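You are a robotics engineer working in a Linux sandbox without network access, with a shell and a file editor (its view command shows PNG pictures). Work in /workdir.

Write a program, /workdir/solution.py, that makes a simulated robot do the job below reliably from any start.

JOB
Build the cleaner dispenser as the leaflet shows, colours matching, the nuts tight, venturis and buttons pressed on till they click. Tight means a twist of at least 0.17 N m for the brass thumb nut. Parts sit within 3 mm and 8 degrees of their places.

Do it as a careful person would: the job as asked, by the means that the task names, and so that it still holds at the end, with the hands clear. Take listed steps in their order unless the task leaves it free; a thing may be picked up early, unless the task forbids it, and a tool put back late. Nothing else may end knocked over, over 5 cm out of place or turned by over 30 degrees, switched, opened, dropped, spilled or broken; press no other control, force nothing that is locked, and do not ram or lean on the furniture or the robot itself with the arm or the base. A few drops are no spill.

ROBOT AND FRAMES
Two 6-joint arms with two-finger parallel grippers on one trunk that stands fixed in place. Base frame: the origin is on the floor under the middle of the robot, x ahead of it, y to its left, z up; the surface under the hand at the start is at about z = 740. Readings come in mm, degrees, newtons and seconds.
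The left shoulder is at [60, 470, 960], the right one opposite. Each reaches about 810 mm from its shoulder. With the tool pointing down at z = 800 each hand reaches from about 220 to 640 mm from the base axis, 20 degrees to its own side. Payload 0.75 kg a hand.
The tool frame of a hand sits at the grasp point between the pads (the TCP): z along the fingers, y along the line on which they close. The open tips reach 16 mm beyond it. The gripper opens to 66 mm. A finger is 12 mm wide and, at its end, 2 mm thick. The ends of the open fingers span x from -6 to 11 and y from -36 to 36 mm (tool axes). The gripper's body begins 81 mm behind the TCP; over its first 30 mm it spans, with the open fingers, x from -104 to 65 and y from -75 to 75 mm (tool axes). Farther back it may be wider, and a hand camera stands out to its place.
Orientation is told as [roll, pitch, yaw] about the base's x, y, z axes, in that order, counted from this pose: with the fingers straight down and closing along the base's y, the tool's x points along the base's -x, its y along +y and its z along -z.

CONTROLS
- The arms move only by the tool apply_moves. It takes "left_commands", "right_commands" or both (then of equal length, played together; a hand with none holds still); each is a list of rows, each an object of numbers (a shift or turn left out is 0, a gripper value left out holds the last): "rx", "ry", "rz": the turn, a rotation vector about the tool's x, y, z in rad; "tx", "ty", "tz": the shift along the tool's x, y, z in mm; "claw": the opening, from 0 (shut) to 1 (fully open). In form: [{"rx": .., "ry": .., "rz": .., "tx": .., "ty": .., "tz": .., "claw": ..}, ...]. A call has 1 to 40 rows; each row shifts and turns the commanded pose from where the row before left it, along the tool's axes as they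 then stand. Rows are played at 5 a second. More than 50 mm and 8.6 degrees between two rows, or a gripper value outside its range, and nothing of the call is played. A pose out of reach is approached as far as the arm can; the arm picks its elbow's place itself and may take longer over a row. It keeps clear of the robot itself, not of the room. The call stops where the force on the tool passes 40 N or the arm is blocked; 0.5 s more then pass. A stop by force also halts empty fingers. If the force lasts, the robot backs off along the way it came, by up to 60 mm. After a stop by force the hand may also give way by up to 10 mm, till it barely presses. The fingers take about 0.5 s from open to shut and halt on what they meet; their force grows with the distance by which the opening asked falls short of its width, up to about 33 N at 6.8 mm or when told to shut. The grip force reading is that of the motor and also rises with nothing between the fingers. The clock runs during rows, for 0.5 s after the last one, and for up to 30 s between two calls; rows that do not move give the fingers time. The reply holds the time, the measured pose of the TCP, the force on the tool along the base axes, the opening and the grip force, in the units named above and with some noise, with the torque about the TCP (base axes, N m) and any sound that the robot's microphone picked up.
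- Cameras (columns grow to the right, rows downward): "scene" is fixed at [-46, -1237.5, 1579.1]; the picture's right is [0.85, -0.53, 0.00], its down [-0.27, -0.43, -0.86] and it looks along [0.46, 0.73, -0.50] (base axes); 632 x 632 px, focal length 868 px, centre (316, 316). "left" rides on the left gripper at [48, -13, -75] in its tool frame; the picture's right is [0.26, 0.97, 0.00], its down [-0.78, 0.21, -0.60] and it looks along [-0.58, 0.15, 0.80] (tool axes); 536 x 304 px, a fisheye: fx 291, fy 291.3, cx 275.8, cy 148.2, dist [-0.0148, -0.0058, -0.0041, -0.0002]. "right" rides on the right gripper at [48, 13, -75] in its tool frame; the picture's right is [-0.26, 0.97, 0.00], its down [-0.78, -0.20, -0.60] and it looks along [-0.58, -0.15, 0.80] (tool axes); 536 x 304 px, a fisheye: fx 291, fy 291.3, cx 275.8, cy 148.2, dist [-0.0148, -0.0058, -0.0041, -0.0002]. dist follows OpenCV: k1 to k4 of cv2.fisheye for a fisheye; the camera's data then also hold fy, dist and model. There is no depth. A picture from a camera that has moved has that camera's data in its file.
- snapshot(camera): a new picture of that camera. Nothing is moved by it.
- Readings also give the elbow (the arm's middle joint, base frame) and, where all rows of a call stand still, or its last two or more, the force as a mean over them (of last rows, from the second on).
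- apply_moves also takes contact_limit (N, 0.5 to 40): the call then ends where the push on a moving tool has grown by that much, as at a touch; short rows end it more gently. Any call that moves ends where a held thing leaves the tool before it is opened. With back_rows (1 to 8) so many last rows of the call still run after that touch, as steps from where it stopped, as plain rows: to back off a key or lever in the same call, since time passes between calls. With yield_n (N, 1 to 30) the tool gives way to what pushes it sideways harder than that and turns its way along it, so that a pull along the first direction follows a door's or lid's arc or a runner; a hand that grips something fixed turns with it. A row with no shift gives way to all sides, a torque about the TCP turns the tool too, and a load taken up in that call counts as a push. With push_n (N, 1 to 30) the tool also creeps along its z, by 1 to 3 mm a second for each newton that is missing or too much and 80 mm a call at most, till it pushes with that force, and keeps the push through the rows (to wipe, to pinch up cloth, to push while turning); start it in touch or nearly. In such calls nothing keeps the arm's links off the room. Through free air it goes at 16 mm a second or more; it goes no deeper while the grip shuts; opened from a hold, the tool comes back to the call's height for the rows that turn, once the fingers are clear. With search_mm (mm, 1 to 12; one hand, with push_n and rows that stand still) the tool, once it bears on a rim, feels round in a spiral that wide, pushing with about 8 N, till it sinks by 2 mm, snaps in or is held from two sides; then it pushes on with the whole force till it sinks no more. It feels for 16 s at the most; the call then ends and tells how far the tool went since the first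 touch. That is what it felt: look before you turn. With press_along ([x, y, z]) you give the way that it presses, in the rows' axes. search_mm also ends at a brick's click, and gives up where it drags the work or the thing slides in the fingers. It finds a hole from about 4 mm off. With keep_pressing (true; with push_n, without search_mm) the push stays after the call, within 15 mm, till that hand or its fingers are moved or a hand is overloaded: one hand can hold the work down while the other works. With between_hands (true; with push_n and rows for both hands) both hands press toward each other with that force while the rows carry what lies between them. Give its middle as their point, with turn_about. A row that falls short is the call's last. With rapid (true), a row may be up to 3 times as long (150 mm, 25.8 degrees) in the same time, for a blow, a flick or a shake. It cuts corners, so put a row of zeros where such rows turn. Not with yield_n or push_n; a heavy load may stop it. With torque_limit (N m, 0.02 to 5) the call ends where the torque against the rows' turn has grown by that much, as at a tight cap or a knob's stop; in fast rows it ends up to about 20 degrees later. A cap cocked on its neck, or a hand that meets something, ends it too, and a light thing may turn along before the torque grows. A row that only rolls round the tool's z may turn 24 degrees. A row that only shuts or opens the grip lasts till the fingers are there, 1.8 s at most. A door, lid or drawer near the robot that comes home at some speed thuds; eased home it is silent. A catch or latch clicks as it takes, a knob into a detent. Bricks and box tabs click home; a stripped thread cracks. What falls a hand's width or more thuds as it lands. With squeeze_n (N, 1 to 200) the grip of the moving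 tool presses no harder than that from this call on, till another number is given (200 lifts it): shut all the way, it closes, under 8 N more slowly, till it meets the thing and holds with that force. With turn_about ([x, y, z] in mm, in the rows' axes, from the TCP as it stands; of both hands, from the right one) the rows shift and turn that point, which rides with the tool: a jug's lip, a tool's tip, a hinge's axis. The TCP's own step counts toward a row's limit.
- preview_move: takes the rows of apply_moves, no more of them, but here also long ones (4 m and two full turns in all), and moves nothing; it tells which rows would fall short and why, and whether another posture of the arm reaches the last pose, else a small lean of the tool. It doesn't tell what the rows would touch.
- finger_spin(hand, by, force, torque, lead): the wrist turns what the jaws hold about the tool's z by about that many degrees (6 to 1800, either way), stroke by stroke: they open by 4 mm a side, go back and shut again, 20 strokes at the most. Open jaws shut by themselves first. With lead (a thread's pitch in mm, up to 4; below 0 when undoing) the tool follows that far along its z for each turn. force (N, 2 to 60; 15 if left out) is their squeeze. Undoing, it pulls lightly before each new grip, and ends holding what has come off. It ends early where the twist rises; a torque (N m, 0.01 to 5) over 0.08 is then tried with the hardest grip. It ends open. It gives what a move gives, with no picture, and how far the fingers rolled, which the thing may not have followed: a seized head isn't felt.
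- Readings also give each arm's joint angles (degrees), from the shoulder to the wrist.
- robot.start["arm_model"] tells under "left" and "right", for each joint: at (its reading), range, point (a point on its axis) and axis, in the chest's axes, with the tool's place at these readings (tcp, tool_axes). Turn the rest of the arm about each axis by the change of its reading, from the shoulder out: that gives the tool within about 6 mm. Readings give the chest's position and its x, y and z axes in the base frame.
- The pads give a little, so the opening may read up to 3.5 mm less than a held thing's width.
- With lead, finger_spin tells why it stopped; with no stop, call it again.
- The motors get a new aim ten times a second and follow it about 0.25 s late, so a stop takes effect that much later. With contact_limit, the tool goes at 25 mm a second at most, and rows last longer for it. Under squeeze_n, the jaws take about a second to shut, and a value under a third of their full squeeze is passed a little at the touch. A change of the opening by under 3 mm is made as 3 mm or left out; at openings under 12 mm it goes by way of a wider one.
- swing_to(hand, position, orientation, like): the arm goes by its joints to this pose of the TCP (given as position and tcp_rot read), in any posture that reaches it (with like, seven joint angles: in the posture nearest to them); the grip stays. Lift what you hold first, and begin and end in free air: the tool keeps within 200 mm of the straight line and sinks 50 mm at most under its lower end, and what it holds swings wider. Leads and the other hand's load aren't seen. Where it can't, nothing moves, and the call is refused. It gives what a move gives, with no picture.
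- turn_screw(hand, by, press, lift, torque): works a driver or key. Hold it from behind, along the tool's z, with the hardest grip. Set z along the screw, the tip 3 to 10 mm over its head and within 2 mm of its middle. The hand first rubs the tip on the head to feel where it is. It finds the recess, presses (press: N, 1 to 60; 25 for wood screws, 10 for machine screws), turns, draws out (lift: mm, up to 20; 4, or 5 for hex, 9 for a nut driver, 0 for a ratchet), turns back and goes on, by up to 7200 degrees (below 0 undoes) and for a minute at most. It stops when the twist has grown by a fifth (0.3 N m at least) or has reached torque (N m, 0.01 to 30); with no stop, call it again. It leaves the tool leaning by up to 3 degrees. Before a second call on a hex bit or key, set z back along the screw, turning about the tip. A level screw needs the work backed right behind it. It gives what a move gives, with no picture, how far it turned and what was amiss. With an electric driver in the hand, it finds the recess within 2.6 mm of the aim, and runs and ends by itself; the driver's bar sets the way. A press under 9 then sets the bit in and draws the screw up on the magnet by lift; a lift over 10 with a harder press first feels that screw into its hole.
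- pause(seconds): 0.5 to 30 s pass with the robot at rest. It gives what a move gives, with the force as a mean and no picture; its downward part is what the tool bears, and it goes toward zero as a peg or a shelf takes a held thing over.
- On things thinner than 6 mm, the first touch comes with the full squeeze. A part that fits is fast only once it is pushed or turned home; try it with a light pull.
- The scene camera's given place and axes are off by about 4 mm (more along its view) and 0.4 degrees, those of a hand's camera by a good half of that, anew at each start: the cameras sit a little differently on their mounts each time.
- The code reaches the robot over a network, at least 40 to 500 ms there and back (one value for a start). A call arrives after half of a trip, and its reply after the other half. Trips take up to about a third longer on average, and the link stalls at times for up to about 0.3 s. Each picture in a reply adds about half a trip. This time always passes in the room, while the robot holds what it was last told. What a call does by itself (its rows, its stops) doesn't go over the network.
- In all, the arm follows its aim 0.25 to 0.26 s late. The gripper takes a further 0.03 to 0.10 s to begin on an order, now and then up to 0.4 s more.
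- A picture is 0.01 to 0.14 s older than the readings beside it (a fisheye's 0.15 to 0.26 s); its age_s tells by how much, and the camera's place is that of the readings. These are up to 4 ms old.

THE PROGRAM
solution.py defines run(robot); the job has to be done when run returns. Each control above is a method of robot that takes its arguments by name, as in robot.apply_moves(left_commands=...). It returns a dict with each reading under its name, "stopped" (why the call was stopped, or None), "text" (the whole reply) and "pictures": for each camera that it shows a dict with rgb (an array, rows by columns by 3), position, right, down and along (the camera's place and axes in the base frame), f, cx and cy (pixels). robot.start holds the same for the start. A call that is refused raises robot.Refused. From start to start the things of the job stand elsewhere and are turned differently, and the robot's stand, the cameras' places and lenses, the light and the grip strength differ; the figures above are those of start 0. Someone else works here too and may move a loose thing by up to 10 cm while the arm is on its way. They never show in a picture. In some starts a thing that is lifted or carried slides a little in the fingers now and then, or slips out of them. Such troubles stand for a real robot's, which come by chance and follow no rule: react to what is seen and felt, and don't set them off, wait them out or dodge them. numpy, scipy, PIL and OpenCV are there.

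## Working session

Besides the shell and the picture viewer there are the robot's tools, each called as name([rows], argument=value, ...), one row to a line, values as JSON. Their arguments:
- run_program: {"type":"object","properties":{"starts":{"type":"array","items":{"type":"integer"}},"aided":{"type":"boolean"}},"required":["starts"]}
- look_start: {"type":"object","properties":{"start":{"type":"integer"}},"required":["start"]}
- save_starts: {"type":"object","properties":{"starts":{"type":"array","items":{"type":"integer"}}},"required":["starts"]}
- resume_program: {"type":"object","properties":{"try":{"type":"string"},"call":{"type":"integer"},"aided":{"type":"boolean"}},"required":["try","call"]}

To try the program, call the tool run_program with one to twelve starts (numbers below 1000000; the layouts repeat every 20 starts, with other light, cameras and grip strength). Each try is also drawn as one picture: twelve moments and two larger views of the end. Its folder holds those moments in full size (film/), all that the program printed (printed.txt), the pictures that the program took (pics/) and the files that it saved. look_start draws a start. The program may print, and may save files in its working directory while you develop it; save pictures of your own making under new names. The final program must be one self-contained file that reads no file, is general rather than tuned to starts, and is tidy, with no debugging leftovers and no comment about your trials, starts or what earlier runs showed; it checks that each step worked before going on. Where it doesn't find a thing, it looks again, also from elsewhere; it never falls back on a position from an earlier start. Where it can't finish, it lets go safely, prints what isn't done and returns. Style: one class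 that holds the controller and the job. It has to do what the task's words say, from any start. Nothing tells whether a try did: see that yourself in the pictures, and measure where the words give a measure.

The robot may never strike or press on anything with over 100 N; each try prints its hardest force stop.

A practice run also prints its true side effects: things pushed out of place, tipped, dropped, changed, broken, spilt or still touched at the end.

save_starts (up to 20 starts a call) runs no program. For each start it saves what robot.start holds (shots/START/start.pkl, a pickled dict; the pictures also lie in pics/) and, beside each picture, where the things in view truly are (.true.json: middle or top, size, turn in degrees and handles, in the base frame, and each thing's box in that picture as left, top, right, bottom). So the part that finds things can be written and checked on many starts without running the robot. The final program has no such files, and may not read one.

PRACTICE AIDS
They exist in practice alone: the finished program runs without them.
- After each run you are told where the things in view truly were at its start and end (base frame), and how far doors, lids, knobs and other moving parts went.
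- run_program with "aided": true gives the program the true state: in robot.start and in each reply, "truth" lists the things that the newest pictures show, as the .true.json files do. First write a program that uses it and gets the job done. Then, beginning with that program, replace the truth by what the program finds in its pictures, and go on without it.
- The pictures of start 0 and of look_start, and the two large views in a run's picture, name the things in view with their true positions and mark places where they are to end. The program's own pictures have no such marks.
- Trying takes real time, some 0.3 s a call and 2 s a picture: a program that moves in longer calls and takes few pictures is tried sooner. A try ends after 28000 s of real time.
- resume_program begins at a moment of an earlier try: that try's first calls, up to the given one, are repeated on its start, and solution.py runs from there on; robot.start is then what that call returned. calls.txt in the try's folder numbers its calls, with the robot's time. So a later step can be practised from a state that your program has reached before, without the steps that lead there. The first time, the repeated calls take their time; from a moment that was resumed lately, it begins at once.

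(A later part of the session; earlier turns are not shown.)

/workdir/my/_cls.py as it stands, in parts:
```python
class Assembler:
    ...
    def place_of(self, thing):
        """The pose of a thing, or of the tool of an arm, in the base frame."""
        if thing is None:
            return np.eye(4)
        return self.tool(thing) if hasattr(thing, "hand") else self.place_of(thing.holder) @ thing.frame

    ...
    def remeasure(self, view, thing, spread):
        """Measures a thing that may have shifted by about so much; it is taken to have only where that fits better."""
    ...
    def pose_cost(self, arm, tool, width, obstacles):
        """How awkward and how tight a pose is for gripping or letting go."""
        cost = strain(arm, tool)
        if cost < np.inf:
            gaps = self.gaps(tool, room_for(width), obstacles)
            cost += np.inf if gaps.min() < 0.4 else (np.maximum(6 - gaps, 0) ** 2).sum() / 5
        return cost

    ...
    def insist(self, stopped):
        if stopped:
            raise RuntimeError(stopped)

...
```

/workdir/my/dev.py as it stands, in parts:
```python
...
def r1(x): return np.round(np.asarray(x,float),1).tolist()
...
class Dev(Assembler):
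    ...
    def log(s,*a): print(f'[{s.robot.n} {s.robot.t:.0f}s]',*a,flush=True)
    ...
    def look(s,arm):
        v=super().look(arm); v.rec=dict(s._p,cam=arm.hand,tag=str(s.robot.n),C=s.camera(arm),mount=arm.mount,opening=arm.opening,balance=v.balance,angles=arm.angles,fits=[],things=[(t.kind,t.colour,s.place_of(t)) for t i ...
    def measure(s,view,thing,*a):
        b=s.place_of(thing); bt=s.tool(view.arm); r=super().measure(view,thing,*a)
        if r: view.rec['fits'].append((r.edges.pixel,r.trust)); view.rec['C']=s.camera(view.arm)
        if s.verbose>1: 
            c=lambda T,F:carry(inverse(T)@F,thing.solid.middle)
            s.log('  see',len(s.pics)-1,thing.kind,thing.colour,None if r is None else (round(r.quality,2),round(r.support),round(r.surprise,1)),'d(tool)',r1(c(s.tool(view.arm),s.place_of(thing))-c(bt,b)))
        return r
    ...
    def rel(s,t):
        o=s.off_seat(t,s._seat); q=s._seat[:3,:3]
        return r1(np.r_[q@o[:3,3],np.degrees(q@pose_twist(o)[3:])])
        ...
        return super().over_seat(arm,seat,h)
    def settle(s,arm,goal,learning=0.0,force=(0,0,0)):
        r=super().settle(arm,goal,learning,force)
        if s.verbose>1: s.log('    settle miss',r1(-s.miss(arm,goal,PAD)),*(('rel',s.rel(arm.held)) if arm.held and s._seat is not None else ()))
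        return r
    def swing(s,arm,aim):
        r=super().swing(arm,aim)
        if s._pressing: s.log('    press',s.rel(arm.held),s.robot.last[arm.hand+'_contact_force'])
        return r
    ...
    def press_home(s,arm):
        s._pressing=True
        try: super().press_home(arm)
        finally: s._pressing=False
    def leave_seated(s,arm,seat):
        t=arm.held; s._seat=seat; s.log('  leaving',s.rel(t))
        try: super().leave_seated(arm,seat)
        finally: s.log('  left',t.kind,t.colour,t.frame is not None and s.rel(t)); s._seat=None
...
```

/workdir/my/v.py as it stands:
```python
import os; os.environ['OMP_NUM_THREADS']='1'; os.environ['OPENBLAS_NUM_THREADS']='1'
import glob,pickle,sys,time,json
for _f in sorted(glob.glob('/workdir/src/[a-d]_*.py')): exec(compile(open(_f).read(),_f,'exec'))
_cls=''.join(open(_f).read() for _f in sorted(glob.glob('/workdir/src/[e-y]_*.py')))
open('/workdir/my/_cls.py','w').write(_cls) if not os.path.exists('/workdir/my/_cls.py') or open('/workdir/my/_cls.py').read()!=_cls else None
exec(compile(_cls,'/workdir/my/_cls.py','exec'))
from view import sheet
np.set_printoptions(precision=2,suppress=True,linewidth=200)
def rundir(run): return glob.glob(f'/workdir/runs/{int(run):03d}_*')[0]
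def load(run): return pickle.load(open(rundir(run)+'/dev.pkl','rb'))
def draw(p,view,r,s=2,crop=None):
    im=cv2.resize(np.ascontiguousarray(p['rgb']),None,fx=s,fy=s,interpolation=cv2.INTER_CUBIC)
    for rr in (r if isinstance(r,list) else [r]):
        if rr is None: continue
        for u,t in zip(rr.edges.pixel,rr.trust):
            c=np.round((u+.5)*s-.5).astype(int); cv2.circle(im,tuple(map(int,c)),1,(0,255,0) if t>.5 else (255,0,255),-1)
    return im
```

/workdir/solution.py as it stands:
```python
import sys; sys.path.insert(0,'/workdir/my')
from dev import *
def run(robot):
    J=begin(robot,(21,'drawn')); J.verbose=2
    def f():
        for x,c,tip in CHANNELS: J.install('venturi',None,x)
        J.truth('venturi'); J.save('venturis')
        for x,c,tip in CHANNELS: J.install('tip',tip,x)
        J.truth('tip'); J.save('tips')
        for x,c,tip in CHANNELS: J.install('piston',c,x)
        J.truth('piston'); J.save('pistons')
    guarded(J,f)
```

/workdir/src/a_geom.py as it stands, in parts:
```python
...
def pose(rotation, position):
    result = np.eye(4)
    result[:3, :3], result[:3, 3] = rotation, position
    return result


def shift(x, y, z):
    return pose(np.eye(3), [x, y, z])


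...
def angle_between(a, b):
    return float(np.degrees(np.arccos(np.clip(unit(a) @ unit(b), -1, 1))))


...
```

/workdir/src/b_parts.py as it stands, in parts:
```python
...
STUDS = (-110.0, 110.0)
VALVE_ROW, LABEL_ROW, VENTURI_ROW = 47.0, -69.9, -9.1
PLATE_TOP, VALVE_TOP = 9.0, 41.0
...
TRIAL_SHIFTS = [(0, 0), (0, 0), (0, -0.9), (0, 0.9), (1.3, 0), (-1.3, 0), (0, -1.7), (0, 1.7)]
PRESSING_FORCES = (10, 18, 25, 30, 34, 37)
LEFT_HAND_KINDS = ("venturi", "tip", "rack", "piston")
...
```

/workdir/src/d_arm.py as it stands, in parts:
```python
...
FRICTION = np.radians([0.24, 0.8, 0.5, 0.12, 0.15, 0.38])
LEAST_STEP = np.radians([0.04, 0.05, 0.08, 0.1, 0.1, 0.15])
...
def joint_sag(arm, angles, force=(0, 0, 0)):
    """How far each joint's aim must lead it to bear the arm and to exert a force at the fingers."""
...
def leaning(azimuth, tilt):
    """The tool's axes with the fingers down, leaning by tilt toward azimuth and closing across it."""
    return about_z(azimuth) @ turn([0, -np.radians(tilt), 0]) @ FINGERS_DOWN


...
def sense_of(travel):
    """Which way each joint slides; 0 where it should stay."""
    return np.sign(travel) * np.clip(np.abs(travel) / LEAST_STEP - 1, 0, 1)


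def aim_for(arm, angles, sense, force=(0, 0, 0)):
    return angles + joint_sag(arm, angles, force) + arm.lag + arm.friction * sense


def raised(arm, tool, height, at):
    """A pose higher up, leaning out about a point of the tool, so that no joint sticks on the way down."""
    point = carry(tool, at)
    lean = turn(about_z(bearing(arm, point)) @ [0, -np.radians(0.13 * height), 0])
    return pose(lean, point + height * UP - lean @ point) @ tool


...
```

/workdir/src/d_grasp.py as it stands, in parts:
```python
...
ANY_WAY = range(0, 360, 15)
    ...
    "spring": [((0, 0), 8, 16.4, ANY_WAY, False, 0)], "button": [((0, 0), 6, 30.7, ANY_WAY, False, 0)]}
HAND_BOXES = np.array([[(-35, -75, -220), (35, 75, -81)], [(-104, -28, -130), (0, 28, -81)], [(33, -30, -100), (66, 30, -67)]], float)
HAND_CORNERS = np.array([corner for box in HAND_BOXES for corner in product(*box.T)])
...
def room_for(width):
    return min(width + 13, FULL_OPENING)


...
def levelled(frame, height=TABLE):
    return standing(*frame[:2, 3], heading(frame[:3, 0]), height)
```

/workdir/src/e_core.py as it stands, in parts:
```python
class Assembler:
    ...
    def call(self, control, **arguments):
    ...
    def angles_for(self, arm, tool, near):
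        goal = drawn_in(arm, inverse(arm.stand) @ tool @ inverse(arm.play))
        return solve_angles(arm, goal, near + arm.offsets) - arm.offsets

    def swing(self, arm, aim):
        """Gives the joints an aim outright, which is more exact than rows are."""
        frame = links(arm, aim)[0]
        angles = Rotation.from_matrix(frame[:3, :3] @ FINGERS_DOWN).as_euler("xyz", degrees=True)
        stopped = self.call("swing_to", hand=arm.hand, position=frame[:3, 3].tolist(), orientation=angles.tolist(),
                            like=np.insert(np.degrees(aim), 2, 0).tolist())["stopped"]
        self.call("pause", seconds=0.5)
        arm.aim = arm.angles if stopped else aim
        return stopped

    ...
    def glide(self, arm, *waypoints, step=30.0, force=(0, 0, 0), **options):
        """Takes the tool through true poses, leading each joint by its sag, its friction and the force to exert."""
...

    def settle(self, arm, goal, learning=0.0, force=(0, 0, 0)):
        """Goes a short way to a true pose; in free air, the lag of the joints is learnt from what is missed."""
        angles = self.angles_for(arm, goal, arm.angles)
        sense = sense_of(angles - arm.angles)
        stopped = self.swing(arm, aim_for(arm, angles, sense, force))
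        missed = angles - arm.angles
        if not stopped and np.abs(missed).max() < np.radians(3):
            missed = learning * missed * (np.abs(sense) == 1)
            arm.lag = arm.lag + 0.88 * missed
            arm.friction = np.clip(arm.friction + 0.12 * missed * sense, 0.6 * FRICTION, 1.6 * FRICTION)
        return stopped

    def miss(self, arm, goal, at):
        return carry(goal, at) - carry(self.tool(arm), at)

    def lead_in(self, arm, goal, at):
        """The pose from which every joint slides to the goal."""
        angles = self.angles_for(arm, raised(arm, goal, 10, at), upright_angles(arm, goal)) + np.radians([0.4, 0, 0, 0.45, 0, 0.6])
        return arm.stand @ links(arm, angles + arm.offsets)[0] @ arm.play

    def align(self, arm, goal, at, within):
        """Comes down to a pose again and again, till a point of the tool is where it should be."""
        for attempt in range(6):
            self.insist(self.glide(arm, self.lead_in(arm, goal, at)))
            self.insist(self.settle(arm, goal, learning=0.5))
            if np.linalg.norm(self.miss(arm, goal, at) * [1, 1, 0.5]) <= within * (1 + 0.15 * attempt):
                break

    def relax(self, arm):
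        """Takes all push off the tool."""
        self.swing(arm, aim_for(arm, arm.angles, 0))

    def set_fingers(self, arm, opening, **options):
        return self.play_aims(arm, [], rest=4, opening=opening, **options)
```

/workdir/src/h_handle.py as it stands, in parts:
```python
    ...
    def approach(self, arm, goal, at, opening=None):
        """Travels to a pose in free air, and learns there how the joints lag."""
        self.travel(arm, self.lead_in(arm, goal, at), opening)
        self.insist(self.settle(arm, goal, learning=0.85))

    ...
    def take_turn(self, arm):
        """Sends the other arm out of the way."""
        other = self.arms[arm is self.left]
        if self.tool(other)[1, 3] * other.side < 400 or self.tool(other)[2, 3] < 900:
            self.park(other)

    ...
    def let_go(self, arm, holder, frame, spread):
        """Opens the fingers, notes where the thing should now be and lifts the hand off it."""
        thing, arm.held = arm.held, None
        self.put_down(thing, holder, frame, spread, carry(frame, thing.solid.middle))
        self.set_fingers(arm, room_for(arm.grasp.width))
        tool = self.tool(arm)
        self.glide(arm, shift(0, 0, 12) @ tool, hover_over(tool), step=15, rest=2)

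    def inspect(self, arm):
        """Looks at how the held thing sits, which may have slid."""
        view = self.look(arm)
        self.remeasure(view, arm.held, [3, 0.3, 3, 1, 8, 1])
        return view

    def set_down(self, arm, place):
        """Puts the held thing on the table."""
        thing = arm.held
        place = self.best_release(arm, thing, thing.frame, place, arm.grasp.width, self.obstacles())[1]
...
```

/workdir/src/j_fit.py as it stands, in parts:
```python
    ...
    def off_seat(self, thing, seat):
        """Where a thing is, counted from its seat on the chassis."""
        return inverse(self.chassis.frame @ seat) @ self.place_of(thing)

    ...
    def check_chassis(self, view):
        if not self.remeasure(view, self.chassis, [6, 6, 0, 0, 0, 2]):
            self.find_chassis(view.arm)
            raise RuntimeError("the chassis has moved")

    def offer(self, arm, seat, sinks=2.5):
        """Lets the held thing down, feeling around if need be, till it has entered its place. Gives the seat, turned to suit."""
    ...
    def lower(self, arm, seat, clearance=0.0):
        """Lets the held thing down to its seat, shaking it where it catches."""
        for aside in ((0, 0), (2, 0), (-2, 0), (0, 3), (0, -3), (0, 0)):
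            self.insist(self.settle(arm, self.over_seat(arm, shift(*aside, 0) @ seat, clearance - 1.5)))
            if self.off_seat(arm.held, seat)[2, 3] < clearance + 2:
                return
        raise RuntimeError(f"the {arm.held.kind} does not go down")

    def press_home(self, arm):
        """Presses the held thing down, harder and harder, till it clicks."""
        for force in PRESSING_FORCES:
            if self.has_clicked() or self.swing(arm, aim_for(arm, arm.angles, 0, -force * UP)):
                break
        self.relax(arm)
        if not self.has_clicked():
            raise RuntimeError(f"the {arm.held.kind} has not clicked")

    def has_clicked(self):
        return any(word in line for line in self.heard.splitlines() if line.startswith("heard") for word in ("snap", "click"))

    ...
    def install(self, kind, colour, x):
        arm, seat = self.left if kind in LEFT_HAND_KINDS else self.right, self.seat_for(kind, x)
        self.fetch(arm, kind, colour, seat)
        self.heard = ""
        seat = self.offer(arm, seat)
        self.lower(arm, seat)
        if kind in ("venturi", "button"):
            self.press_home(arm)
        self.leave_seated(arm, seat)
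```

```bash
cd /workdir; head -62 runs/025_start4/printed.txt | cut -c1-170; tail -22 runs/025_start4/calls.txt | cut -c1-250
```

```text
[91 0s] pick left venturi white [473.1, 231.8, 740.0, -110.9, 0.0] tilt 0 w 20 cost 2.1
[94 212s]     settle miss [2.4, -1.3, 1.3]
[95 212s]   see 0 venturi white (0.76, 114, 0.1) d(tool) [-0.2, 0.3, -0.0]
[98 218s]     settle miss [0.6, 0.5, 0.6]
[99 219s]   held 18.8 pt [4.0, 0.0, 12.6]
[102 227s]     settle miss [0.2, 0.2, 0.9] rel [-0.2, 0.3, 25.4, 1.2, -3.0, 0.2]
[103 227s]   see 1 venturi white (0.67, 93, 0.6) d(tool) [0.5, 0.0, -0.0]
[103 227s]   see 1 chassis steel (0.74, 227, 1.6) d(tool) [0.4, -0.1, 0.5]
[106 232s]     settle miss [1.3, 0.5, -0.4] rel [-0.4, 1.4, 18.1, 1.0, -2.2, -0.5]
[109 237s]     settle miss [1.6, 1.0, 0.0] rel [-0.9, 1.8, 18.5, 1.0, -2.2, -0.4]
[112 241s]     settle miss [1.3, 0.5, 0.2] rel [-0.5, 1.4, 18.7, 1.0, -2.0, -0.5]
[115 245s]     settle miss [0.1, -0.1, 0.1] rel [0.1, 0.2, 18.6, 0.9, -2.1, -0.3]
[117 247s]     settle miss [0.4, -0.1, 0.3] rel [0.2, 0.5, 9.8, 0.8, -1.5, -0.2]
[119 250s]     settle miss [0.8, -0.2, 2.9] rel [0.4, 0.9, 1.4, 0.3, -0.2, -0.2]
[121 252s]     press [0.2, 0.9, 1.3, 0.4, -0.2, -0.3] [0.9, -2.2, 8.5]
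[123 254s]     press [-0.1, 0.8, 1.3, 0.6, -0.5, -0.3] [-0.8, 2.7, 15.8]
[125 257s]     press [0.2, 0.6, 1.3, 0.7, -0.8, -0.3] [2.3, -4.4, 21.7]
[127 259s] pause | None | heard: snap
[127 259s]     press [0.2, 0.6, 0.2, 0.7, -1.0, -0.3] [1.1, -5.3, 24.8]
[129 262s]     press [0.2, 0.5, 0.1, 0.8, -1.1, -0.3] [0.3, -0.1, -4.0]
[129 262s]   leaving [0.2, 0.5, 0.1, 0.8, -1.1, -0.3]
[134 269s]   see 2 chassis steel (0.75, 274, 0.6) d(tool) [-0.3, -0.1, -0.0]
[134 269s]   see 2 venturi white (0.78, 89, 0.6) d(tool) [-0.3, 0.2, 0.2]
[134 269s]   left venturi white [-0.1, 0.3, -0.1, 0.1, -0.1, -0.6]
[134 269s] pick left venturi white [514.2, 305.0, 740.0, -83.7, 0.0] tilt 4 w 20 cost 2.8
[137 278s]     settle miss [0.4, 0.5, -0.5]
[138 278s]   see 3 venturi white (0.73, 117, 0.3) d(tool) [-0.1, 0.3, -0.2]
[141 283s]     settle miss [-0.4, -0.6, -0.3]
[142 285s]   held 18.8 pt [3.1, 0.0, 11.7]
[145 294s]     settle miss [1.4, 0.2, 2.1] rel [0.1, 1.6, 26.6, 1.5, -3.3, 0.1]
[146 294s]   see 4 venturi white (0.67, 95, 0.6) d(tool) [0.4, 0.0, -0.3]
[146 294s]   see 4 chassis steel (0.71, 188, 1.4) d(tool) [0.4, -0.0, 0.3]
[149 299s]     settle miss [1.2, 0.6, 1.1] rel [-0.6, 1.4, 19.6, 1.2, -2.0, -0.4]
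[152 303s]     settle miss [1.8, 0.5, 0.6] rel [-0.4, 1.9, 19.1, 1.1, -2.0, -0.3]
[155 308s]     settle miss [2.3, 0.2, 0.4] rel [0.1, 2.4, 18.9, 1.0, -2.4, -0.2]
[158 312s]     settle miss [1.6, 0.5, 0.6] rel [-0.3, 1.7, 19.1, 1.1, -2.4, -0.0]
[161 316s]     settle miss [0.3, 0.6, 0.2] rel [-0.6, 0.4, 18.7, 1.0, -1.9, -0.1]
[163 318s]     settle miss [1.6, -2.1, 6.6] rel [2.3, 1.5, 16.1, 1.0, -1.6, -0.1]
[165 320s]   see 5 venturi white (0.71, 99, 0.2) d(tool) [0.1, -0.0, -0.1]
[165 320s]   see 5 chassis steel (0.72, 210, 0.5) d(tool) [0.1, 0.1, -0.0]
[168 325s]     settle miss [1.2, 0.1, -0.4] rel [0.0, 1.3, 18.1, 1.1, -2.1, -0.0]
[171 330s]     settle miss [1.3, 1.4, 0.1] rel [-1.3, 1.5, 18.6, 1.0, -2.3, -0.0]
[174 334s]     settle miss [1.8, 0.3, 0.4] rel [-0.2, 1.9, 18.9, 1.0, -2.3, -0.2]
[177 338s]     settle miss [1.4, 0.2, -0.4] rel [-0.1, 1.4, 18.1, 0.9, -2.2, -0.0]
[180 342s]     settle miss [0.4, 0.3, -0.1] rel [-0.3, 0.5, 18.4, 1.0, -2.3, -0.0]
[182 344s]     settle miss [1.6, -2.1, 6.5] rel [2.3, 1.5, 16.0, 1.0, -1.7, 0.1]
[184 346s]   see 6 venturi white (0.69, 99, 0.3) d(tool) [0.0, -0.0, -0.0]
[184 346s]   see 6 chassis steel (0.72, 206, 0.4) d(tool) [0.1, 0.1, 0.0]
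[187 352s]     settle miss [1.6, 0.2, -0.2] rel [-0.0, 0.7, 18.3, 0.9, -2.2, -0.2]
[190 356s]     settle miss [0.6, -0.1, 0.2] rel [0.1, -0.2, 18.7, 1.2, -2.1, -0.1]
[192 358s]     settle miss [0.6, 0.0, 0.1] rel [0.0, -0.3, 9.6, 0.7, -1.2, -0.2]
[194 361s]     settle miss [0.0, -0.3, 3.2] rel [0.4, -0.0, 1.7, -0.0, -0.2, 0.2]
[196 363s]     press [0.2, -0.2, 1.6, -0.4, -0.3, 0.4] [2.4, -5.1, 8.7]
[197 364s] swing_to | None | heard: snap
[198 366s]     press [0.0, -0.2, 0.8, -0.9, -0.7, 0.7] [1.3, -0.7, 13.9]
[200 368s]     press [0.1, -0.3, 0.7, -0.9, -0.8, 0.7] [1.9, -5.2, -1.2]
[200 368s]   leaving [0.1, -0.3, 0.7, -0.9, -0.8, 0.7]
[205 375s]   see 7 chassis steel (0.7, 264, 0.2) d(tool) [0.0, -0.1, 0.1]
[205 375s]   see 7 venturi white (0.74, 88, 0.6) d(tool) [-0.4, -0.0, 0.1]
[205 375s]   left venturi white [-0.0, 0.4, -0.1, 0.2, -0.1, 0.5]
[205 375s] pick left venturi white [368.9, 135.5, 740.0, -50.6, 0.0] tilt 20 w 17 cost 10.1
[208 383s]     settle miss [-0.6, 0.1, -3.0]
220 403.2 s pause
221 404.7 s apply_moves
222 405.9 s swing_to
223 407.2 s pause
224 408.3 s swing_to
225 409.6 s pause
226 410.8 s swing_to
227 412.1 s pause
228 413.2 s swing_to
229 414.6 s pause
230 415.6 s swing_to
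231 417.0 s pause
232 418.2 s swing_to
233 419.5 s pause
234 420.6 s swing_to
235 422.0 s pause
236 423.1 s swing_to
237 424.5 s pause
238 425.6 s swing_to
239 427.0 s pause
240 428.1 s swing_to
241 429.5 s pause
```

```bash
cd /workdir; cat >> my/dev.py <<'E'
def sub(p,a,b):
    p='/workdir/'+p; s=open(p).read(); assert s.count(a)==1,(p,a,s.count(a)); open(p,'w').write(s.replace(a,b))
E
cat > my/ed.py <<'E'
def sub(p,a,b):
    p='/workdir/'+p; s=open(p).read(); assert s.count(a)==1,(p,a,s.count(a)); open(p,'w').write(s.replace(a,b))
E
cd my; python3 - <<'E'
from ed import sub
sub('my/dev.py','''def sub(p,a,b):
    p='/workdir/'+p; s=open(p).read(); assert s.count(a)==1,(p,a,s.count(a)); open(p,'w').write(s.replace(a,b))
''','')
sub('src/e_core.py','''    def swing(self, arm, aim):''','''    def swing(self, arm, aim, wait=True):''')
sub('src/e_core.py','''        self.call("pause", seconds=0.5)
''','''        if wait:
            self.call("pause", seconds=0.5)
''')
sub('src/e_core.py','''            self.insist(self.glide(arm, self.lead_in(arm, goal, at)))
''','''            start = self.lead_in(arm, goal, at)
            if np.linalg.norm(self.miss(arm, start, at)) > 16:
                self.insist(self.glide(arm, start))
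            else:
                angles = self.angles_for(arm, start, arm.angles)
                self.insist(self.swing(arm, aim_for(arm, angles, sense_of(angles - arm.angles)), wait=False))
''')
sub('src/b_parts.py','(10, 18, 25, 30, 34, 37)','(14, 23, 30, 36, 41, 46, 51)')
sub('my/dev.py','''    def swing(s,arm,aim):
        r=super().swing(arm,aim)''','''    def swing(s,arm,aim,**k):
        r=super().swing(arm,aim,**k)''')
sub('my/dev.py','''        r=super().settle(arm,goal,learning,force)
''','''        a0=arm.angles; want=s.angles_for(arm,goal,a0); r=super().settle(arm,goal,learning,force); d=lambda x:np.degrees(x).round(2)
        if s.verbose>2: print('      trav',d(want-a0),'miss',d(arm.angles-want),'lag',d(arm.lag))
''')
E
cd ..; sed -i 's/J.verbose=2/J.verbose=3/' solution.py
```

```text
(no output)
```

resume_program(try="021_start4", call=91, aided=true)

```text
start 4: the program ran to its end; ended at 421 s after 150 calls; force stops 1, the hardest at 40 N; side effects: mix venturi is still touched; picture: runs/026_start4/film.png
truly, at the start (base frame, mm): dispenser chassis middle [520.0, -13.0, 771.0], turned -81.0 degrees; red piston middle [558.0, 241.0, 770.0], turned 121.0 degrees; yellow metering tip middle [705.0, 256.0, 758.0], turned 99.0 degrees; return spring middle [463.0, -244.0, 751.0], turned 70.0 degrees; blue piston middle [611.0, 349.0, 770.0], turned 93.0 degrees; purple metering tip middle [693.0, 335.0, 758.0], turned 99.0 degrees; return spring middle [376.0, -225.0, 751.0], turned 54.0 degrees; green piston middle [618.0, 216.0, 770.0], turned 65.0 degrees; orange metering tip middle [699.0, 296.0, 758.0], turned 99.0 degrees; return spring middle [384.0, -339.0, 751.0], turned 129.0 degrees; valve cover middle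 [693.0, -371.0, 747.0], turned -82.0 degrees; venturi middle [359.0, 134.0, 756.0], turned -51.0 degrees; red push button middle [510.0, -384.0, 749.0], turned 101.0 degrees; venturi middle [462.0, 236.0, 756.0], turned -111.0 degrees; blue push button middle [597.0, -285.0, 749.0], turned 76.0 degrees; venturi middle [503.0, 306.0, 756.0], turned -84.0 degrees
truly, at the end (base frame, mm): dispenser chassis middle [293.0, -60.0, 771.0], turned -84.0 degrees; red piston middle [558.0, 241.0, 770.0], turned 121.0 degrees; yellow metering tip middle [705.0, 256.0, 758.0], turned 99.0 degrees; return spring middle [463.0, -244.0, 751.0], turned 70.0 degrees; blue piston middle [611.0, 349.0, 770.0], turned 93.0 degrees; purple metering tip middle [693.0, 335.0, 758.0], turned 99.0 degrees; return spring middle [362.0, -269.0, 751.0], turned 54.0 degrees; green piston middle [618.0, 216.0, 770.0], turned 65.0 degrees; orange metering tip middle [699.0, 296.0, 758.0], turned 99.0 degrees; return spring middle [384.0, -339.0, 751.0], turned 129.0 degrees; valve cover middle [693.0, -371.0, 747.0], turned -82.0 degrees; venturi middle [283.0, -136.0, 766.0], turned -84.0 degrees; red push button middle [510.0, -384.0, 749.0], turned 101.0 degrees; venturi middle [269.0, -2.0, 764.0], turned -84.0 degrees; blue push button middle [597.0, -285.0, 749.0], turned 76.0 degrees; venturi middle [276.0, -70.0, 764.0], turned -84.0 degrees

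[217 390s]   see 9 venturi white (0.59, 75, 0.0) d(tool) [-0.6, 0.0, 0.8]
[217 390s]   see 9 chassis steel (0.7, 270, 0.1) d(tool) [0.1, 0.0, -0.0]
      trav [-0.23  2.72 -3.67 -0.86  2.54 -0.45] miss [-0.06 -0.33  0.37  0.3  -0.21 -0.26] lag [-0.02  0.72  0.41  0.22  0.35  0.06]
[220 395s]     settle miss [-0.2, -0.0, 1.7] rel [0.1, -0.3, 20.2, 0.5, -2.5, -0.1]
      trav [-0.36  2.06 -2.57 -0.71  1.71 -0.66] miss [-0.06  0.12 -0.47  0.19  0.48 -0.21] lag [0.01 0.67 0.62 0.13 0.13 0.16]
[223 399s]     settle miss [0.1, -0.1, 1.1] rel [0.1, 0.1, 19.6, 0.5, -2.2, -0.1]
      trav [ 0.06  2.18 -2.61 -0.21  1.47  0.23] miss [-0.06 -0.05  0.01  0.13  0.01 -0.19] lag [0.01 0.67 0.62 0.13 0.13 0.16]
[225 401s]     settle miss [0.2, 0.0, 0.6] rel [0.0, 0.2, 10.1, 0.3, -1.2, -0.1]
      trav [ 0.06  2.85 -3.73 -0.15  2.14  0.22] miss [-0.   -0.32  0.13 -0.03 -0.08  0.18] lag [0.01 0.67 0.62 0.13 0.13 0.16]
[227 404s]     settle miss [0.4, -0.6, 2.9] rel [0.7, 0.4, 1.4, 0.0, -0.3, 0.2]
[229 406s]     press [0.0, 0.4, 1.3, -0.1, -0.4, 0.3] [1.1, -3.9, 9.2]
[231 408s]     press [-1.3, -0.3, 0.8, -0.7, -0.3, 0.6] [6.2, -15.1, 16.6]
[233 411s]     press [-3.8, -0.9, -0.1, -1.1, 0.2, 0.8] [1.6, -4.7, 22.9]
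[235 413s]     press [-5.2, -1.7, -1.7, -1.6, 0.4, 1.1] [8.3, -22.4, 26.3]
[237 416s]     press [-5.5, -1.7, -1.7, -1.5, 0.5, 1.1] [9.0, -23.6, 31.2]
[238 417s] swing_to | stopped (left hand): the force on the tool passed its limit at 40 N (the readings are from after the stop); the commanded pose is now the measured one | stopped (left hand): the force on the tool passed its limit at 40 N (the readings are from after the stop); the commanded pose is now the measured one
[239 418s]     press [-4.9, -1.3, -1.6, -1.5, 0.3, 1.1] [3.7, -9.7, 3.2]
[241 420s]     press [-5.0, -1.3, -1.0, -1.5, 0.3, 1.3] [-0.6, 1.6, -0.9]
Traceback (most recent call last):
  File "/workdir/my/dev.py", line 78, in guarded
    try: f()
         ~^^
  File "solution.py", line 6, in f
    for x,c,tip in CHANNELS: J.install('venturi',None,x)
                             ~~~~~~~~~^^^^^^^^^^^^^^^^^^
  File "/workdir/my/_cls.py", line 768, in install
    self.press_home(arm)
    ~~~~~~~~~~~~~~~^^^^^
  File "/workdir/my/dev.py", line 58, in press_home
    try: super().press_home(arm)
         ~~~~~~~~~~~~~~~~~~^^^^^
  File "/workdir/my/_cls.py", line 722, in press_home
    raise RuntimeError(f"the {arm.held.kind} has not clicked")
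RuntimeError: the venturi has not clicked
[241 420s] real 160 cpu 8
```

```bash
cd /workdir; grep -v "  see " runs/026_start4/printed.txt | head -74 | cut -c1-170; python3 - <<'E'
from PIL import Image
import glob
print(sorted(glob.glob('runs/026_start4/film/*')))
E
```

```text
[91 0s] pick left venturi white [473.1, 231.8, 740.0, -110.9, 0.0] tilt 0 w 20 cost 2.1
      trav [-0.3   1.89 -1.01 -0.24  0.84 -0.62] miss [ 0.08  0.02 -0.46 -0.24  0.12  0.23] lag [-0.06  0.48  0.44  0.18 -0.09 -0.18]
[94 212s]     settle miss [2.2, -1.1, 1.8]
      trav [-0.41  1.99 -1.42 -0.5   0.89 -0.72] miss [-0.    0.03 -0.17 -0.02  0.09 -0.29] lag [-0.06  0.47  0.52  0.19 -0.13 -0.05]
[98 218s]     settle miss [0.7, -0.3, 0.5]
[99 219s]   held 18.8 pt [4.4, 0.0, 12.5]
      trav [-0.61  2.07 -1.73 -0.02  1.03 -0.73] miss [-0.08 -0.18  0.18 -0.34 -0.15 -0.15] lag [ 0.    0.61  0.38  0.19 -0.02  0.06]
[102 227s]     settle miss [1.6, 0.8, 0.8] rel [-0.6, 1.7, 25.3, 1.4, -3.0, -0.2]
      trav [-0.32  1.88 -1.5  -0.39  0.97 -0.49] miss [-0.01 -0.1   0.22 -0.23 -0.29 -0.02] lag [0.01 0.65 0.28 0.29 0.11 0.07]
[106 232s]     settle miss [0.8, 0.4, -0.1] rel [-0.3, 0.8, 18.4, 1.0, -2.4, -0.1]
      trav [-0.38  1.58 -0.96 -0.22  0.55 -0.64] miss [-0.08  0.08 -0.15 -0.21  0.22 -0.09] lag [0.04 0.62 0.35 0.38 0.01 0.11]
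[109 236s]     settle miss [1.2, 0.7, -0.0] rel [-0.6, 1.3, 18.5, 0.9, -2.1, -0.1]
      trav [-0.44  1.78 -1.37 -0.39  0.93 -0.52] miss [ 0.05 -0.01 -0.02 -0.   -0.09 -0.17] lag [0.02 0.62 0.36 0.38 0.05 0.18]
[112 239s]     settle miss [-0.2, -0.6, 0.2] rel [0.6, -0.2, 18.7, 0.8, -2.4, -0.2]
      trav [-0.04  1.76 -1.48 -0.01  1.01  0.18] miss [ 0.03  0.18 -0.38 -0.12  0.35 -0.02] lag [0.02 0.62 0.36 0.38 0.05 0.18]
[114 242s]     settle miss [0.3, -0.4, 0.1] rel [0.4, 0.2, 9.6, 0.5, -1.0, -0.1]
      trav [-0.03  1.87 -1.29  0.11  0.51  0.03] miss [ 0.05 -0.18 -0.26 -0.13  0.5   0.2 ] lag [0.02 0.62 0.36 0.38 0.05 0.18]
[116 244s]     settle miss [0.1, -0.4, 2.9] rel [0.4, 0.1, 1.4, 0.1, 0.1, 0.1]
[118 247s]     press [0.3, 0.1, 1.3, 0.1, 0.1, 0.1] [0.2, -0.6, 11.3]
[120 249s]     press [0.4, 0.1, 1.2, 0.1, -0.1, 0.1] [2.8, -3.0, 18.6]
[122 252s]     press [0.4, 0.0, 1.1, 0.0, -0.1, 0.2] [2.4, -4.7, 25.5]
[123 252s] swing_to | None | heard: snap
[124 254s]     press [0.1, 0.4, 0.2, 0.0, -0.2, 0.3] [3.2, -3.5, 31.4]
[126 256s]     press [0.1, 0.2, 0.1, 0.0, -0.2, 0.2] [-0.5, -0.3, -2.6]
[126 256s]   leaving [0.1, 0.2, 0.1, 0.0, -0.2, 0.2]
[131 263s]   left venturi white [-0.2, 0.2, -0.1, 0.0, 0.1, -0.1]
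[131 263s] pick left venturi white [514.2, 305.0, 740.0, -83.7, 0.0] tilt 4 w 20 cost 2.8
      trav [-0.23  1.65 -1.41 -0.58  1.05 -0.77] miss [ 0.01  0.09  0.08  0.15 -0.2   0.32] lag [ 0.01  0.56  0.3   0.27  0.2  -0.06]
[134 273s]     settle miss [-0.2, -0.5, -1.1]
      trav [-0.46  1.5  -0.94 -0.24  0.54 -0.88] miss [-0.01  0.05 -0.09 -0.02  0.2  -0.31] lag [0.02 0.54 0.34 0.28 0.12 0.08]
[138 278s]     settle miss [-0.2, 0.2, -0.1]
[139 279s]   held 18.8 pt [3.4, 0.0, 11.9]
      trav [-0.44  2.5  -2.54 -0.13  1.41 -0.72] miss [ 0.   -0.19 -0.16 -0.36  0.1  -0.2 ] lag [0.02 0.68 0.46 0.28 0.04 0.23]
[142 288s]     settle miss [1.5, -0.5, 2.9] rel [0.7, 1.5, 27.4, 1.3, -3.2, -0.3]
      trav [-0.38  2.21 -2.64  0.04  1.63 -0.92] miss [-0.03 -0.06 -0.   -0.34  0.03  0.07] lag [0.03 0.71 0.46 0.28 0.03 0.2 ]
[146 293s]     settle miss [1.4, 0.5, 0.7] rel [-0.3, 1.5, 19.2, 1.0, -2.2, -0.0]
      trav [-0.45  2.35 -2.88  0.12  1.84 -1.02] miss [-0.01 -0.36  0.63 -0.22 -0.37  0.08] lag [0.03 0.87 0.18 0.28 0.19 0.16]
[149 297s]     settle miss [0.5, 0.9, 0.5] rel [-0.9, 0.6, 19.0, 0.9, -2.3, 0.0]
      trav [-0.43  2.31 -2.84  0.1   1.93 -1.09] miss [ 0.02 -0.14  0.35 -0.32 -0.33  0.13] lag [0.02 0.93 0.03 0.28 0.33 0.1 ]
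[152 301s]     settle miss [0.8, 0.4, -0.3] rel [-0.3, 0.9, 18.2, 1.0, -2.3, -0.0]
      trav [-0.44  2.14 -2.39  0.11  1.55 -1.08] miss [ 0.04  0.08 -0.25 -0.33  0.15  0.12] lag [0.01 0.89 0.14 0.28 0.27 0.05]
[155 304s]     settle miss [0.9, -0.2, 0.5] rel [0.3, 0.9, 19.0, 1.0, -2.2, -0.0]
      trav [-0.05  2.1  -2.36  0.38  1.44 -0.24] miss [ 0.03 -0.11 -0.98 -0.45  0.91  0.21] lag [0.01 0.89 0.14 0.28 0.27 0.05]
[157 307s]     settle miss [2.0, -1.3, 6.2] rel [1.5, 1.9, 15.7, 0.8, -1.2, 0.1]
      trav [-0.39  2.03 -2.27 -0.12  1.43 -0.96] miss [ 0.05  0.29 -0.46 -0.46  0.41  0.16] lag [-0.02  0.76  0.34  0.28  0.09 -0.02]
[162 314s]     settle miss [1.0, 0.5, -0.5] rel [-0.4, 1.1, 18.0, 1.1, -2.0, -0.0]
      trav [-0.41  1.96 -2.09  0.09  1.2  -0.53] miss [-0.09  0.15 -0.34 -0.32  0.3  -0.42] lag [ 0.02  0.7   0.49  0.28 -0.05  0.16]
[165 317s]     settle miss [1.9, 0.7, 0.2] rel [-0.5, 2.0, 18.7, 1.0, -2.1, -0.4]
      trav [-0.38  2.28 -2.65  0.05  1.71 -0.81] miss [-0.02 -0.34  0.66 -0.25 -0.56 -0.13] lag [0.03 0.85 0.2  0.28 0.2  0.22]
[168 321s]     settle miss [0.9, 0.6, 0.2] rel [-0.5, 1.0, 18.7, 1.0, -2.5, -0.2]
      trav [-0.55  1.94 -2.1   0.2   1.31 -1.01] miss [-0.05  0.03 -0.09 -0.18  0.04 -0.11] lag [0.05 0.83 0.24 0.28 0.18 0.27]
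[171 324s]     settle miss [1.1, 0.2, 0.2] rel [-0.1, 1.1, 18.7, 0.9, -2.3, -0.1]
      trav [-0.48  2.34 -2.95 -0.07  2.01 -0.89] miss [-0.   -0.11  0.2  -0.26 -0.22 -0.03] lag [0.05 0.88 0.15 0.28 0.28 0.28]
[174 328s]     settle miss [0.9, 0.2, 0.2] rel [-0.1, 1.0, 18.7, 1.0, -2.4, -0.1]
      trav [-0.    2.3  -2.81  0.31  1.81 -0.09] miss [ 0.04 -0.48 -0.37 -0.49  0.55  0.36] lag [0.05 0.88 0.15 0.28 0.28 0.28]
[176 330s]     settle miss [1.8, -0.8, 6.8] rel [1.0, 1.8, 16.3, 0.9, -1.4, 0.2]
      trav [-0.45  2.15 -2.52 -0.    1.54 -0.85] miss [ 0.07  0.16 -0.31 -0.36  0.38  0.44] lag [0.02 0.81 0.29 0.28 0.11 0.09]
[181 337s]     settle miss [0.4, 0.5, -0.0] rel [-0.5, -0.4, 18.5, 1.0, -2.0, 0.3]
      trav [-0.43  2.05 -2.21  0.11  1.26 -0.84] miss [-0.04  0.15 -0.24 -0.2   0.12 -0.11] lag [0.04 0.75 0.39 0.28 0.06 0.14]
[184 341s]     settle miss [1.1, 0.1, -0.2] rel [0.0, 0.3, 18.3, 0.9, -2.2, -0.1]
      trav [-0.47  2.08 -2.29  0.06  1.49 -0.87] miss [ 0.02 -0.01  0.04 -0.4  -0.05 -0.09] lag [0.03 0.75 0.38 0.28 0.08 0.18]
[187 345s]     settle miss [1.1, 0.4, -0.1] rel [-0.3, 0.4, 18.4, 1.1, -2.2, -0.2]
      trav [-0.42  2.21 -2.59  0.17  1.69 -0.87] miss [ 0.02 -0.33  0.55 -0.26 -0.4  -0.01] lag [0.03 0.9  0.14 0.28 0.26 0.18]
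[190 348s]     settle miss [0.5, 0.5, 0.6] rel [-0.4, -0.3, 19.1, 1.0, -2.4, -0.1]
      trav [-0.03  2.51 -3.14  0.31  1.98 -0.1 ] miss [ 0.09  0.29 -0.48 -0.42  0.45  0.12] lag [0.03 0.9  0.14 0.28 0.26 0.18]
[192 351s]     settle miss [0.5, 0.4, -0.5] rel [-0.4, -0.3, 9.0, 0.7, -0.8, -0.1]
      trav [-0.18  2.39 -2.74  0.47  1.32 -0.33] miss [ 0.13 -0.33  0.07 -0.42  0.1   0.11] lag [0.03 0.9  0.14 0.28 0.26 0.18]
[194 353s]     settle miss [0.4, -0.4, 3.1] rel [0.4, 0.4, 1.6, 0.4, -0.0, -0.1]
[196 355s]     press [0.3, 0.2, 1.4, 0.0, -0.1, 0.2] [0.3, 2.5, 12.1]
[197 356s] swing_to | None | heard: snap
[198 358s]     press [-0.2, 0.0, 0.4, -0.6, -0.2, 0.6] [-0.2, 1.2, 18.4]
[200 360s]     press [-0.1, -0.1, 0.3, -0.6, -0.1, 0.5] [-1.5, 0.8, -0.9]
[200 360s]   leaving [-0.1, -0.1, 0.3, -0.6, -0.1, 0.5]
[205 367s]   left venturi white [-0.0, 0.3, -0.0, 0.2, -0.2, 0.1]
['runs/026_start4/film/00_203s.png', 'runs/026_start4/film/01_215s.png', 'runs/026_start4/film/02_240s.png', 'runs/026_start4/film/03_254s.png', 'runs/026_start4/film/04_270s.png', 'runs/026_start4/film/05_286s.png', 'runs/026_start4/film/06_318s.png', 'runs/026_start4/film/07_336s.png', 'runs/026_start4/film/08_354s.png', 'runs/026_start4/film/09_373s.png', 'runs/026_start4/film/10_416s.png', 'runs/026_start4/film/11_421s.png']
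```

```bash
cd /workdir/my; python3 - <<'E'
from ed import sub
sub('src/b_parts.py','47.0, -69.9, -9.1','47.0, -69.9, -8.9')
sub('src/b_parts.py','PRESSING_FORCES = (14, 23, 30, 36, 41, 46, 51)','PRESSING_FORCES = (10, 17, 23, 28, 32, 42)')
sub('src/e_core.py','''        angles = self.angles_for(arm, goal, arm.angles)
        sense = sense_of(angles - arm.angles)
        stopped = self.swing(arm, aim_for(arm, angles, sense, force))
        missed = angles - arm.angles
        if not stopped and np.abs(missed).max() < np.radians(3):
            missed = learning * missed * (np.abs(sense) == 1)
            arm.lag = arm.lag + 0.88 * missed
            arm.friction = np.clip(arm.friction + 0.12 * missed * sense, 0.6 * FRICTION, 1.6 * FRICTION)
        return stopped
''','''        before, angles = arm.angles, self.angles_for(arm, goal, arm.angles)
        stopped = self.swing(arm, aim_for(arm, angles, sense_of(angles - before)))
        if not stopped and np.abs(angles - arm.angles).max() < np.radians(3):
            slid = np.sign(arm.angles - before) * (np.abs(arm.angles - before) > LEAST_STEP)
            lead = arm.aim - aim_for(arm, arm.angles, slid)
            unexplained = learning * (lead - np.clip(lead, -arm.friction, arm.friction) * (slid == 0))
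            arm.lag = arm.lag + 0.9 * unexplained
            arm.friction = np.clip(arm.friction + 0.1 * unexplained * slid, 0.6 * FRICTION, 1.6 * FRICTION)
        return stopped
''')
sub('src/e_core.py','def settle(self, arm, goal, learning=0.0, force=(0, 0, 0)):','def settle(self, arm, goal, learning=0.0):')
sub('my/dev.py','def settle(s,arm,goal,learning=0.0,force=(0,0,0)):','def settle(s,arm,goal,learning=0.0):')
sub('my/dev.py','super().settle(arm,goal,learning,force)','super().settle(arm,goal,learning)')
sub('my/dev.py',"if s._pressing: s.log('    press',s.rel(arm.held),s.robot.last[arm.hand+'_contact_force'])","if s._pressing: s.log('    press',r1(s.tool(arm)[:3,3]-s._p0),s.robot.last[arm.hand+'_contact_force'])")
sub('my/dev.py',"s._pressing=True\n        try: super().press_home(arm)","s._pressing=True; s._p0=s.tool(arm)[:3,3]\n        try: return super().press_home(arm)")
sub('src/d_arm.py','''def raised(arm''','''def pressing_aim(arm, angles, force):
    """The aim with which the fingers press down with a force, over and above the joints' friction."""
    load = joint_sag(arm, angles, -1.1 * force * UP) - joint_sag(arm, angles)
    return aim_for(arm, angles, np.clip(load / arm.friction, -1, 1)) + load


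def raised(arm''')
sub('src/d_grasp.py','''HAND_BOXES =''','''# Where the fingertips press on a part: height, opening and azimuths.
PRESS_POINTS = {"venturi": (20, 21.5, (0, 180)), "button": (17.5, 10, ANY_WAY)}
FINGERTIP = np.array([3.6, 0.0, 17.2])
HAND_BOXES =''')
sub('src/j_fit.py','''        """Presses the held thing down, harder and harder, till it clicks."""
        for force in PRESSING_FORCES:
            if self.has_clicked() or self.swing(arm, aim_for(arm, arm.angles, 0, -force * UP)):
                break
        self.relax(arm)
        if not self.has_clicked():
            raise RuntimeError(f"the {arm.held.kind} has not clicked")
''','''        """Presses down, harder and harder, till it clicks."""
        angles = arm.angles
        for force in PRESSING_FORCES[:3] if arm.held else PRESSING_FORCES:
            if self.has_clicked() or self.swing(arm, pressing_aim(arm, angles, force)):
                break

    def press_on_top(self, thing):
        """Presses on a part with the fingertips of the handier arm."""
        height, opening, azimuths = PRESS_POINTS[thing.kind]
        obstacles = self.obstacles([thing])

        def touch(azimuth, tilt, above):
            return levelled(self.place_of(thing), self.place_of(thing)[2, 3] + height + above) @ pose(leaning(azimuth, tilt), [0, 0, 0]) @ shift(*-FINGERTIP)

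        cost, arm, way = min(((self.pose_cost(arm, touch(*way, 0), opening - 13, obstacles) + way[1] / 2, arm, way)
                              for arm in self.arms for way in product(azimuths, range(0, 25, 4))), key=lambda option: option[0])
        if cost == np.inf:
            raise RuntimeError(f"no way to press the {thing.kind}")
        self.take_turn(arm)
        self.approach(arm, raised(arm, touch(*way, 0), 25, FINGERTIP), FINGERTIP, opening)
        view = self.look(arm)
        self.check_chassis(view)
        self.measure(view, thing)
        self.align(arm, raised(arm, touch(*way, 0), 14, FINGERTIP), FINGERTIP, 1.0)
        self.insist(self.settle(arm, raised(arm, touch(*way, 0), -3, FINGERTIP)))
        self.press_home(arm)
        self.relax(arm)
        self.lift_off(arm)
''')
sub('src/j_fit.py','''        view = self.look(arm)
        self.measure(view, self.chassis)
        seen, off = self.remeasure(view, thing, [2, 2, 5, 6, 6, 0]), self.off_seat(thing, seat)
        if not seen or np.linalg.norm(off[:3, 3]) > 2.5 or angle_between(off[:3, 2], UP) > 6:
            raise RuntimeError(f"the {thing.kind} does not sit in its place")
        thing.fitted = True
''','''        view = self.look(arm)
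        self.measure(view, self.chassis)
        seen, off = self.remeasure(view, thing, [2, 2, 5, 6, 6, 0]), self.off_seat(thing, seat)
        if not seen or np.linalg.norm(off[:3, 3]) > 2.5 or angle_between(off[:3, 2], UP) > 6:
            raise RuntimeError(f"the {thing.kind} does not sit in its place")
''')
sub('src/j_fit.py','''        seat = self.offer(arm, seat)
        self.lower(arm, seat)
        if kind in ("venturi", "button"):
            self.press_home(arm)
        self.leave_seated(arm, seat)
''','''        thing, seat = arm.held, self.offer(arm, seat)
        self.lower(arm, seat)
        if kind in PRESS_POINTS and arm.grasp.tilt < 10:
            self.press_home(arm)
        self.leave_seated(arm, seat)
        for _ in range(3):
            if kind in PRESS_POINTS and not self.has_clicked():
                self.press_on_top(thing)
        thing.fitted = True
''')
sub('src/h_handle.py','''        self.set_fingers(arm, room_for(arm.grasp.width))
        tool = self.tool(arm)
''','''        self.set_fingers(arm, room_for(arm.grasp.width))
        self.lift_off(arm)

    def lift_off(self, arm):
        tool = self.tool(arm)
''')
E
python3 -c "import dev"; cd ..; sed -i 's/J.verbose=3/J.verbose=2/' solution.py
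```

```text
(no output)
```

resume_program(try="021_start4", call=91, aided=true)

```text
start 4: the program ran to its end; ended at 573 s after 219 calls; force stops 0; side effects: none; picture: runs/027_start4/film.png
truly, at the start (base frame, mm): dispenser chassis middle [520.0, -13.0, 771.0], turned -81.0 degrees; red piston middle [558.0, 241.0, 770.0], turned 121.0 degrees; yellow metering tip middle [705.0, 256.0, 758.0], turned 99.0 degrees; return spring middle [463.0, -244.0, 751.0], turned 70.0 degrees; blue piston middle [611.0, 349.0, 770.0], turned 93.0 degrees; purple metering tip middle [693.0, 335.0, 758.0], turned 99.0 degrees; return spring middle [376.0, -225.0, 751.0], turned 54.0 degrees; green piston middle [618.0, 216.0, 770.0], turned 65.0 degrees; orange metering tip middle [699.0, 296.0, 758.0], turned 99.0 degrees; return spring middle [384.0, -339.0, 751.0], turned 129.0 degrees; valve cover middle [693.0, -371.0, 747.0], turned -82.0 degrees; venturi middle [359.0, 134.0, 756.0], turned -51.0 degrees; red push button middle [510.0, -384.0, 749.0], turned 101.0 degrees; venturi middle [462.0, 236.0, 756.0], turned -111.0 degrees; blue push button middle [597.0, -285.0, 749.0], turned 76.0 degrees; venturi middle [503.0, 306.0, 756.0], turned -84.0 degrees
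truly, at the end (base frame, mm): dispenser chassis middle [293.0, -60.0, 771.0], turned -84.0 degrees; red piston middle [332.0, 5.0, 790.0], turned 97.0 degrees; yellow metering tip middle [276.0, -2.0, 785.0], turned 45.0 degrees; return spring middle [463.0, -244.0, 751.0], turned 70.0 degrees; blue piston middle [611.0, 349.0, 770.0], turned 93.0 degrees; purple metering tip middle [283.0, -69.0, 785.0], turned 30.0 degrees; return spring middle [362.0, -269.0, 751.0], turned 54.0 degrees; green piston middle [618.0, 216.0, 770.0], turned 65.0 degrees; orange metering tip middle [290.0, -137.0, 785.0], turned 45.0 degrees; return spring middle [384.0, -339.0, 751.0], turned 129.0 degrees; valve cover middle [693.0, -371.0, 747.0], turned -82.0 degrees; venturi middle [283.0, -137.0, 764.0], turned -84.0 degrees; red push button middle [510.0, -384.0, 749.0], turned 101.0 degrees; venturi middle [269.0, -2.0, 764.0], turned -84.0 degrees; blue push button middle [597.0, -285.0, 749.0], turned 76.0 degrees; venturi middle [276.0, -70.0, 764.0], turned -84.0 degrees
4.1, 0.2, -1.8, 0.0]
[276 518s]     settle miss [0.6, -1.1, 2.2] rel [1.3, 0.5, 7.2, 0.3, -1.1, -0.2]
[278 520s]     settle miss [0.6, -1.0, 3.4] rel [1.2, 0.6, 1.9, 0.1, -0.6, 0.2]
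[278 520s]   leaving [1.2, 0.6, 1.9, 0.1, -0.6, 0.2]
[283 528s]   see 19 chassis steel (0.76, 231, 0.2) d(tool) [0.1, 0.1, -0.0]
[283 528s]   see 19 tip orange (0.73, 49, 0.3) d(tool) [-0.2, -0.1, 0.1]
[283 528s]   left tip orange [0.1, -0.1, -0.0, -0.3, 0.4, -0.0]
     T yellow metering tip [276.0, -2.0, 785.0] [769.0, 800.0] 45.0 0
     T purple metering tip [283.0, -69.0, 785.0] [769.0, 800.0] 30.0 0
     T orange metering tip [290.0, -137.0, 785.0] [769.0, 800.0] 45.0 0
[283 528s] CHECKPOINT tips
[283 528s] pick left piston red [562.6, 238.4, 740.0, -0.0, 0.0] tilt 0 w 9.6 cost 0.0
[286 537s]     settle miss [-2.3, 1.0, -0.5]
[287 537s]   see 20 piston red (0.56, 65, 0.3) d(tool) [0.5, 0.2, -0.2]
[290 542s]     settle miss [0.2, -0.4, -0.5]
[291 544s]   held 8.6 pt [4.0, 0.0, 11.5]
[294 552s]     settle miss [-0.2, 0.1, -0.9] rel [-0.3, -0.2, 29.1, 1.5, -3.3, -0.1]
[295 552s]   see 21 piston red (0.55, 40, 0.2) d(tool) [-0.1, -0.0, -0.2]
[295 552s]   see 21 chassis steel (0.72, 201, 0.2) d(tool) [-0.0, 0.0, -0.1]
[298 557s]     settle miss [-0.1, 1.0, -0.2] rel [-0.8, -0.1, 23.8, 1.2, -3.0, 0.3]
[301 560s]     settle miss [-0.3, -0.4, 0.2] rel [0.4, -0.2, 24.2, 1.5, -2.9, -0.1]
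[303 563s]     settle miss [0.0, -0.8, 0.2] rel [1.0, -0.1, 15.2, 0.7, -2.0, 0.1]
[305 565s]     settle miss [0.5, -0.5, 1.6] rel [0.6, 0.5, 0.1, 0.1, -0.0, 0.0]
[305 565s]   leaving [0.6, 0.5, 0.1, 0.1, -0.0, 0.0]
[310 572s]   see 22 chassis steel (0.76, 180, 0.2) d(tool) [0.1, 0.1, 0.1]
[310 572s]   see 22 piston red None d(tool) [0.0, 0.0, 0.0]
[310 572s]   left piston red [0.0, 0.0, 0.0, 0.0, 0.0, 0.0]
Traceback (most recent call last):
  File "/workdir/my/dev.py", line 78, in guarded
    try: f()
         ~^^
  File "solution.py", line 10, in f
    for x,c,tip in CHANNELS: J.install('piston',c,x)
                             ~~~~~~~~~^^^^^^^^^^^^^^
  File "/workdir/my/_cls.py", line 792, in install
    self.leave_seated(arm, seat)
    ~~~~~~~~~~~~~~~~~^^^^^^^^^^^
  File "/workdir/my/dev.py", line 62, in leave_seated
    try: super().leave_seated(arm,seat)
         ~~~~~~~~~~~~~~~~~~~~^^^^^^^^^^
  File "/workdir/my/_cls.py", line 762, in leave_seated
    raise RuntimeError(f"the {thing.kind} does not sit in its place")
RuntimeError: the piston does not sit in its place
[310 572s] real 277 cpu 15
```

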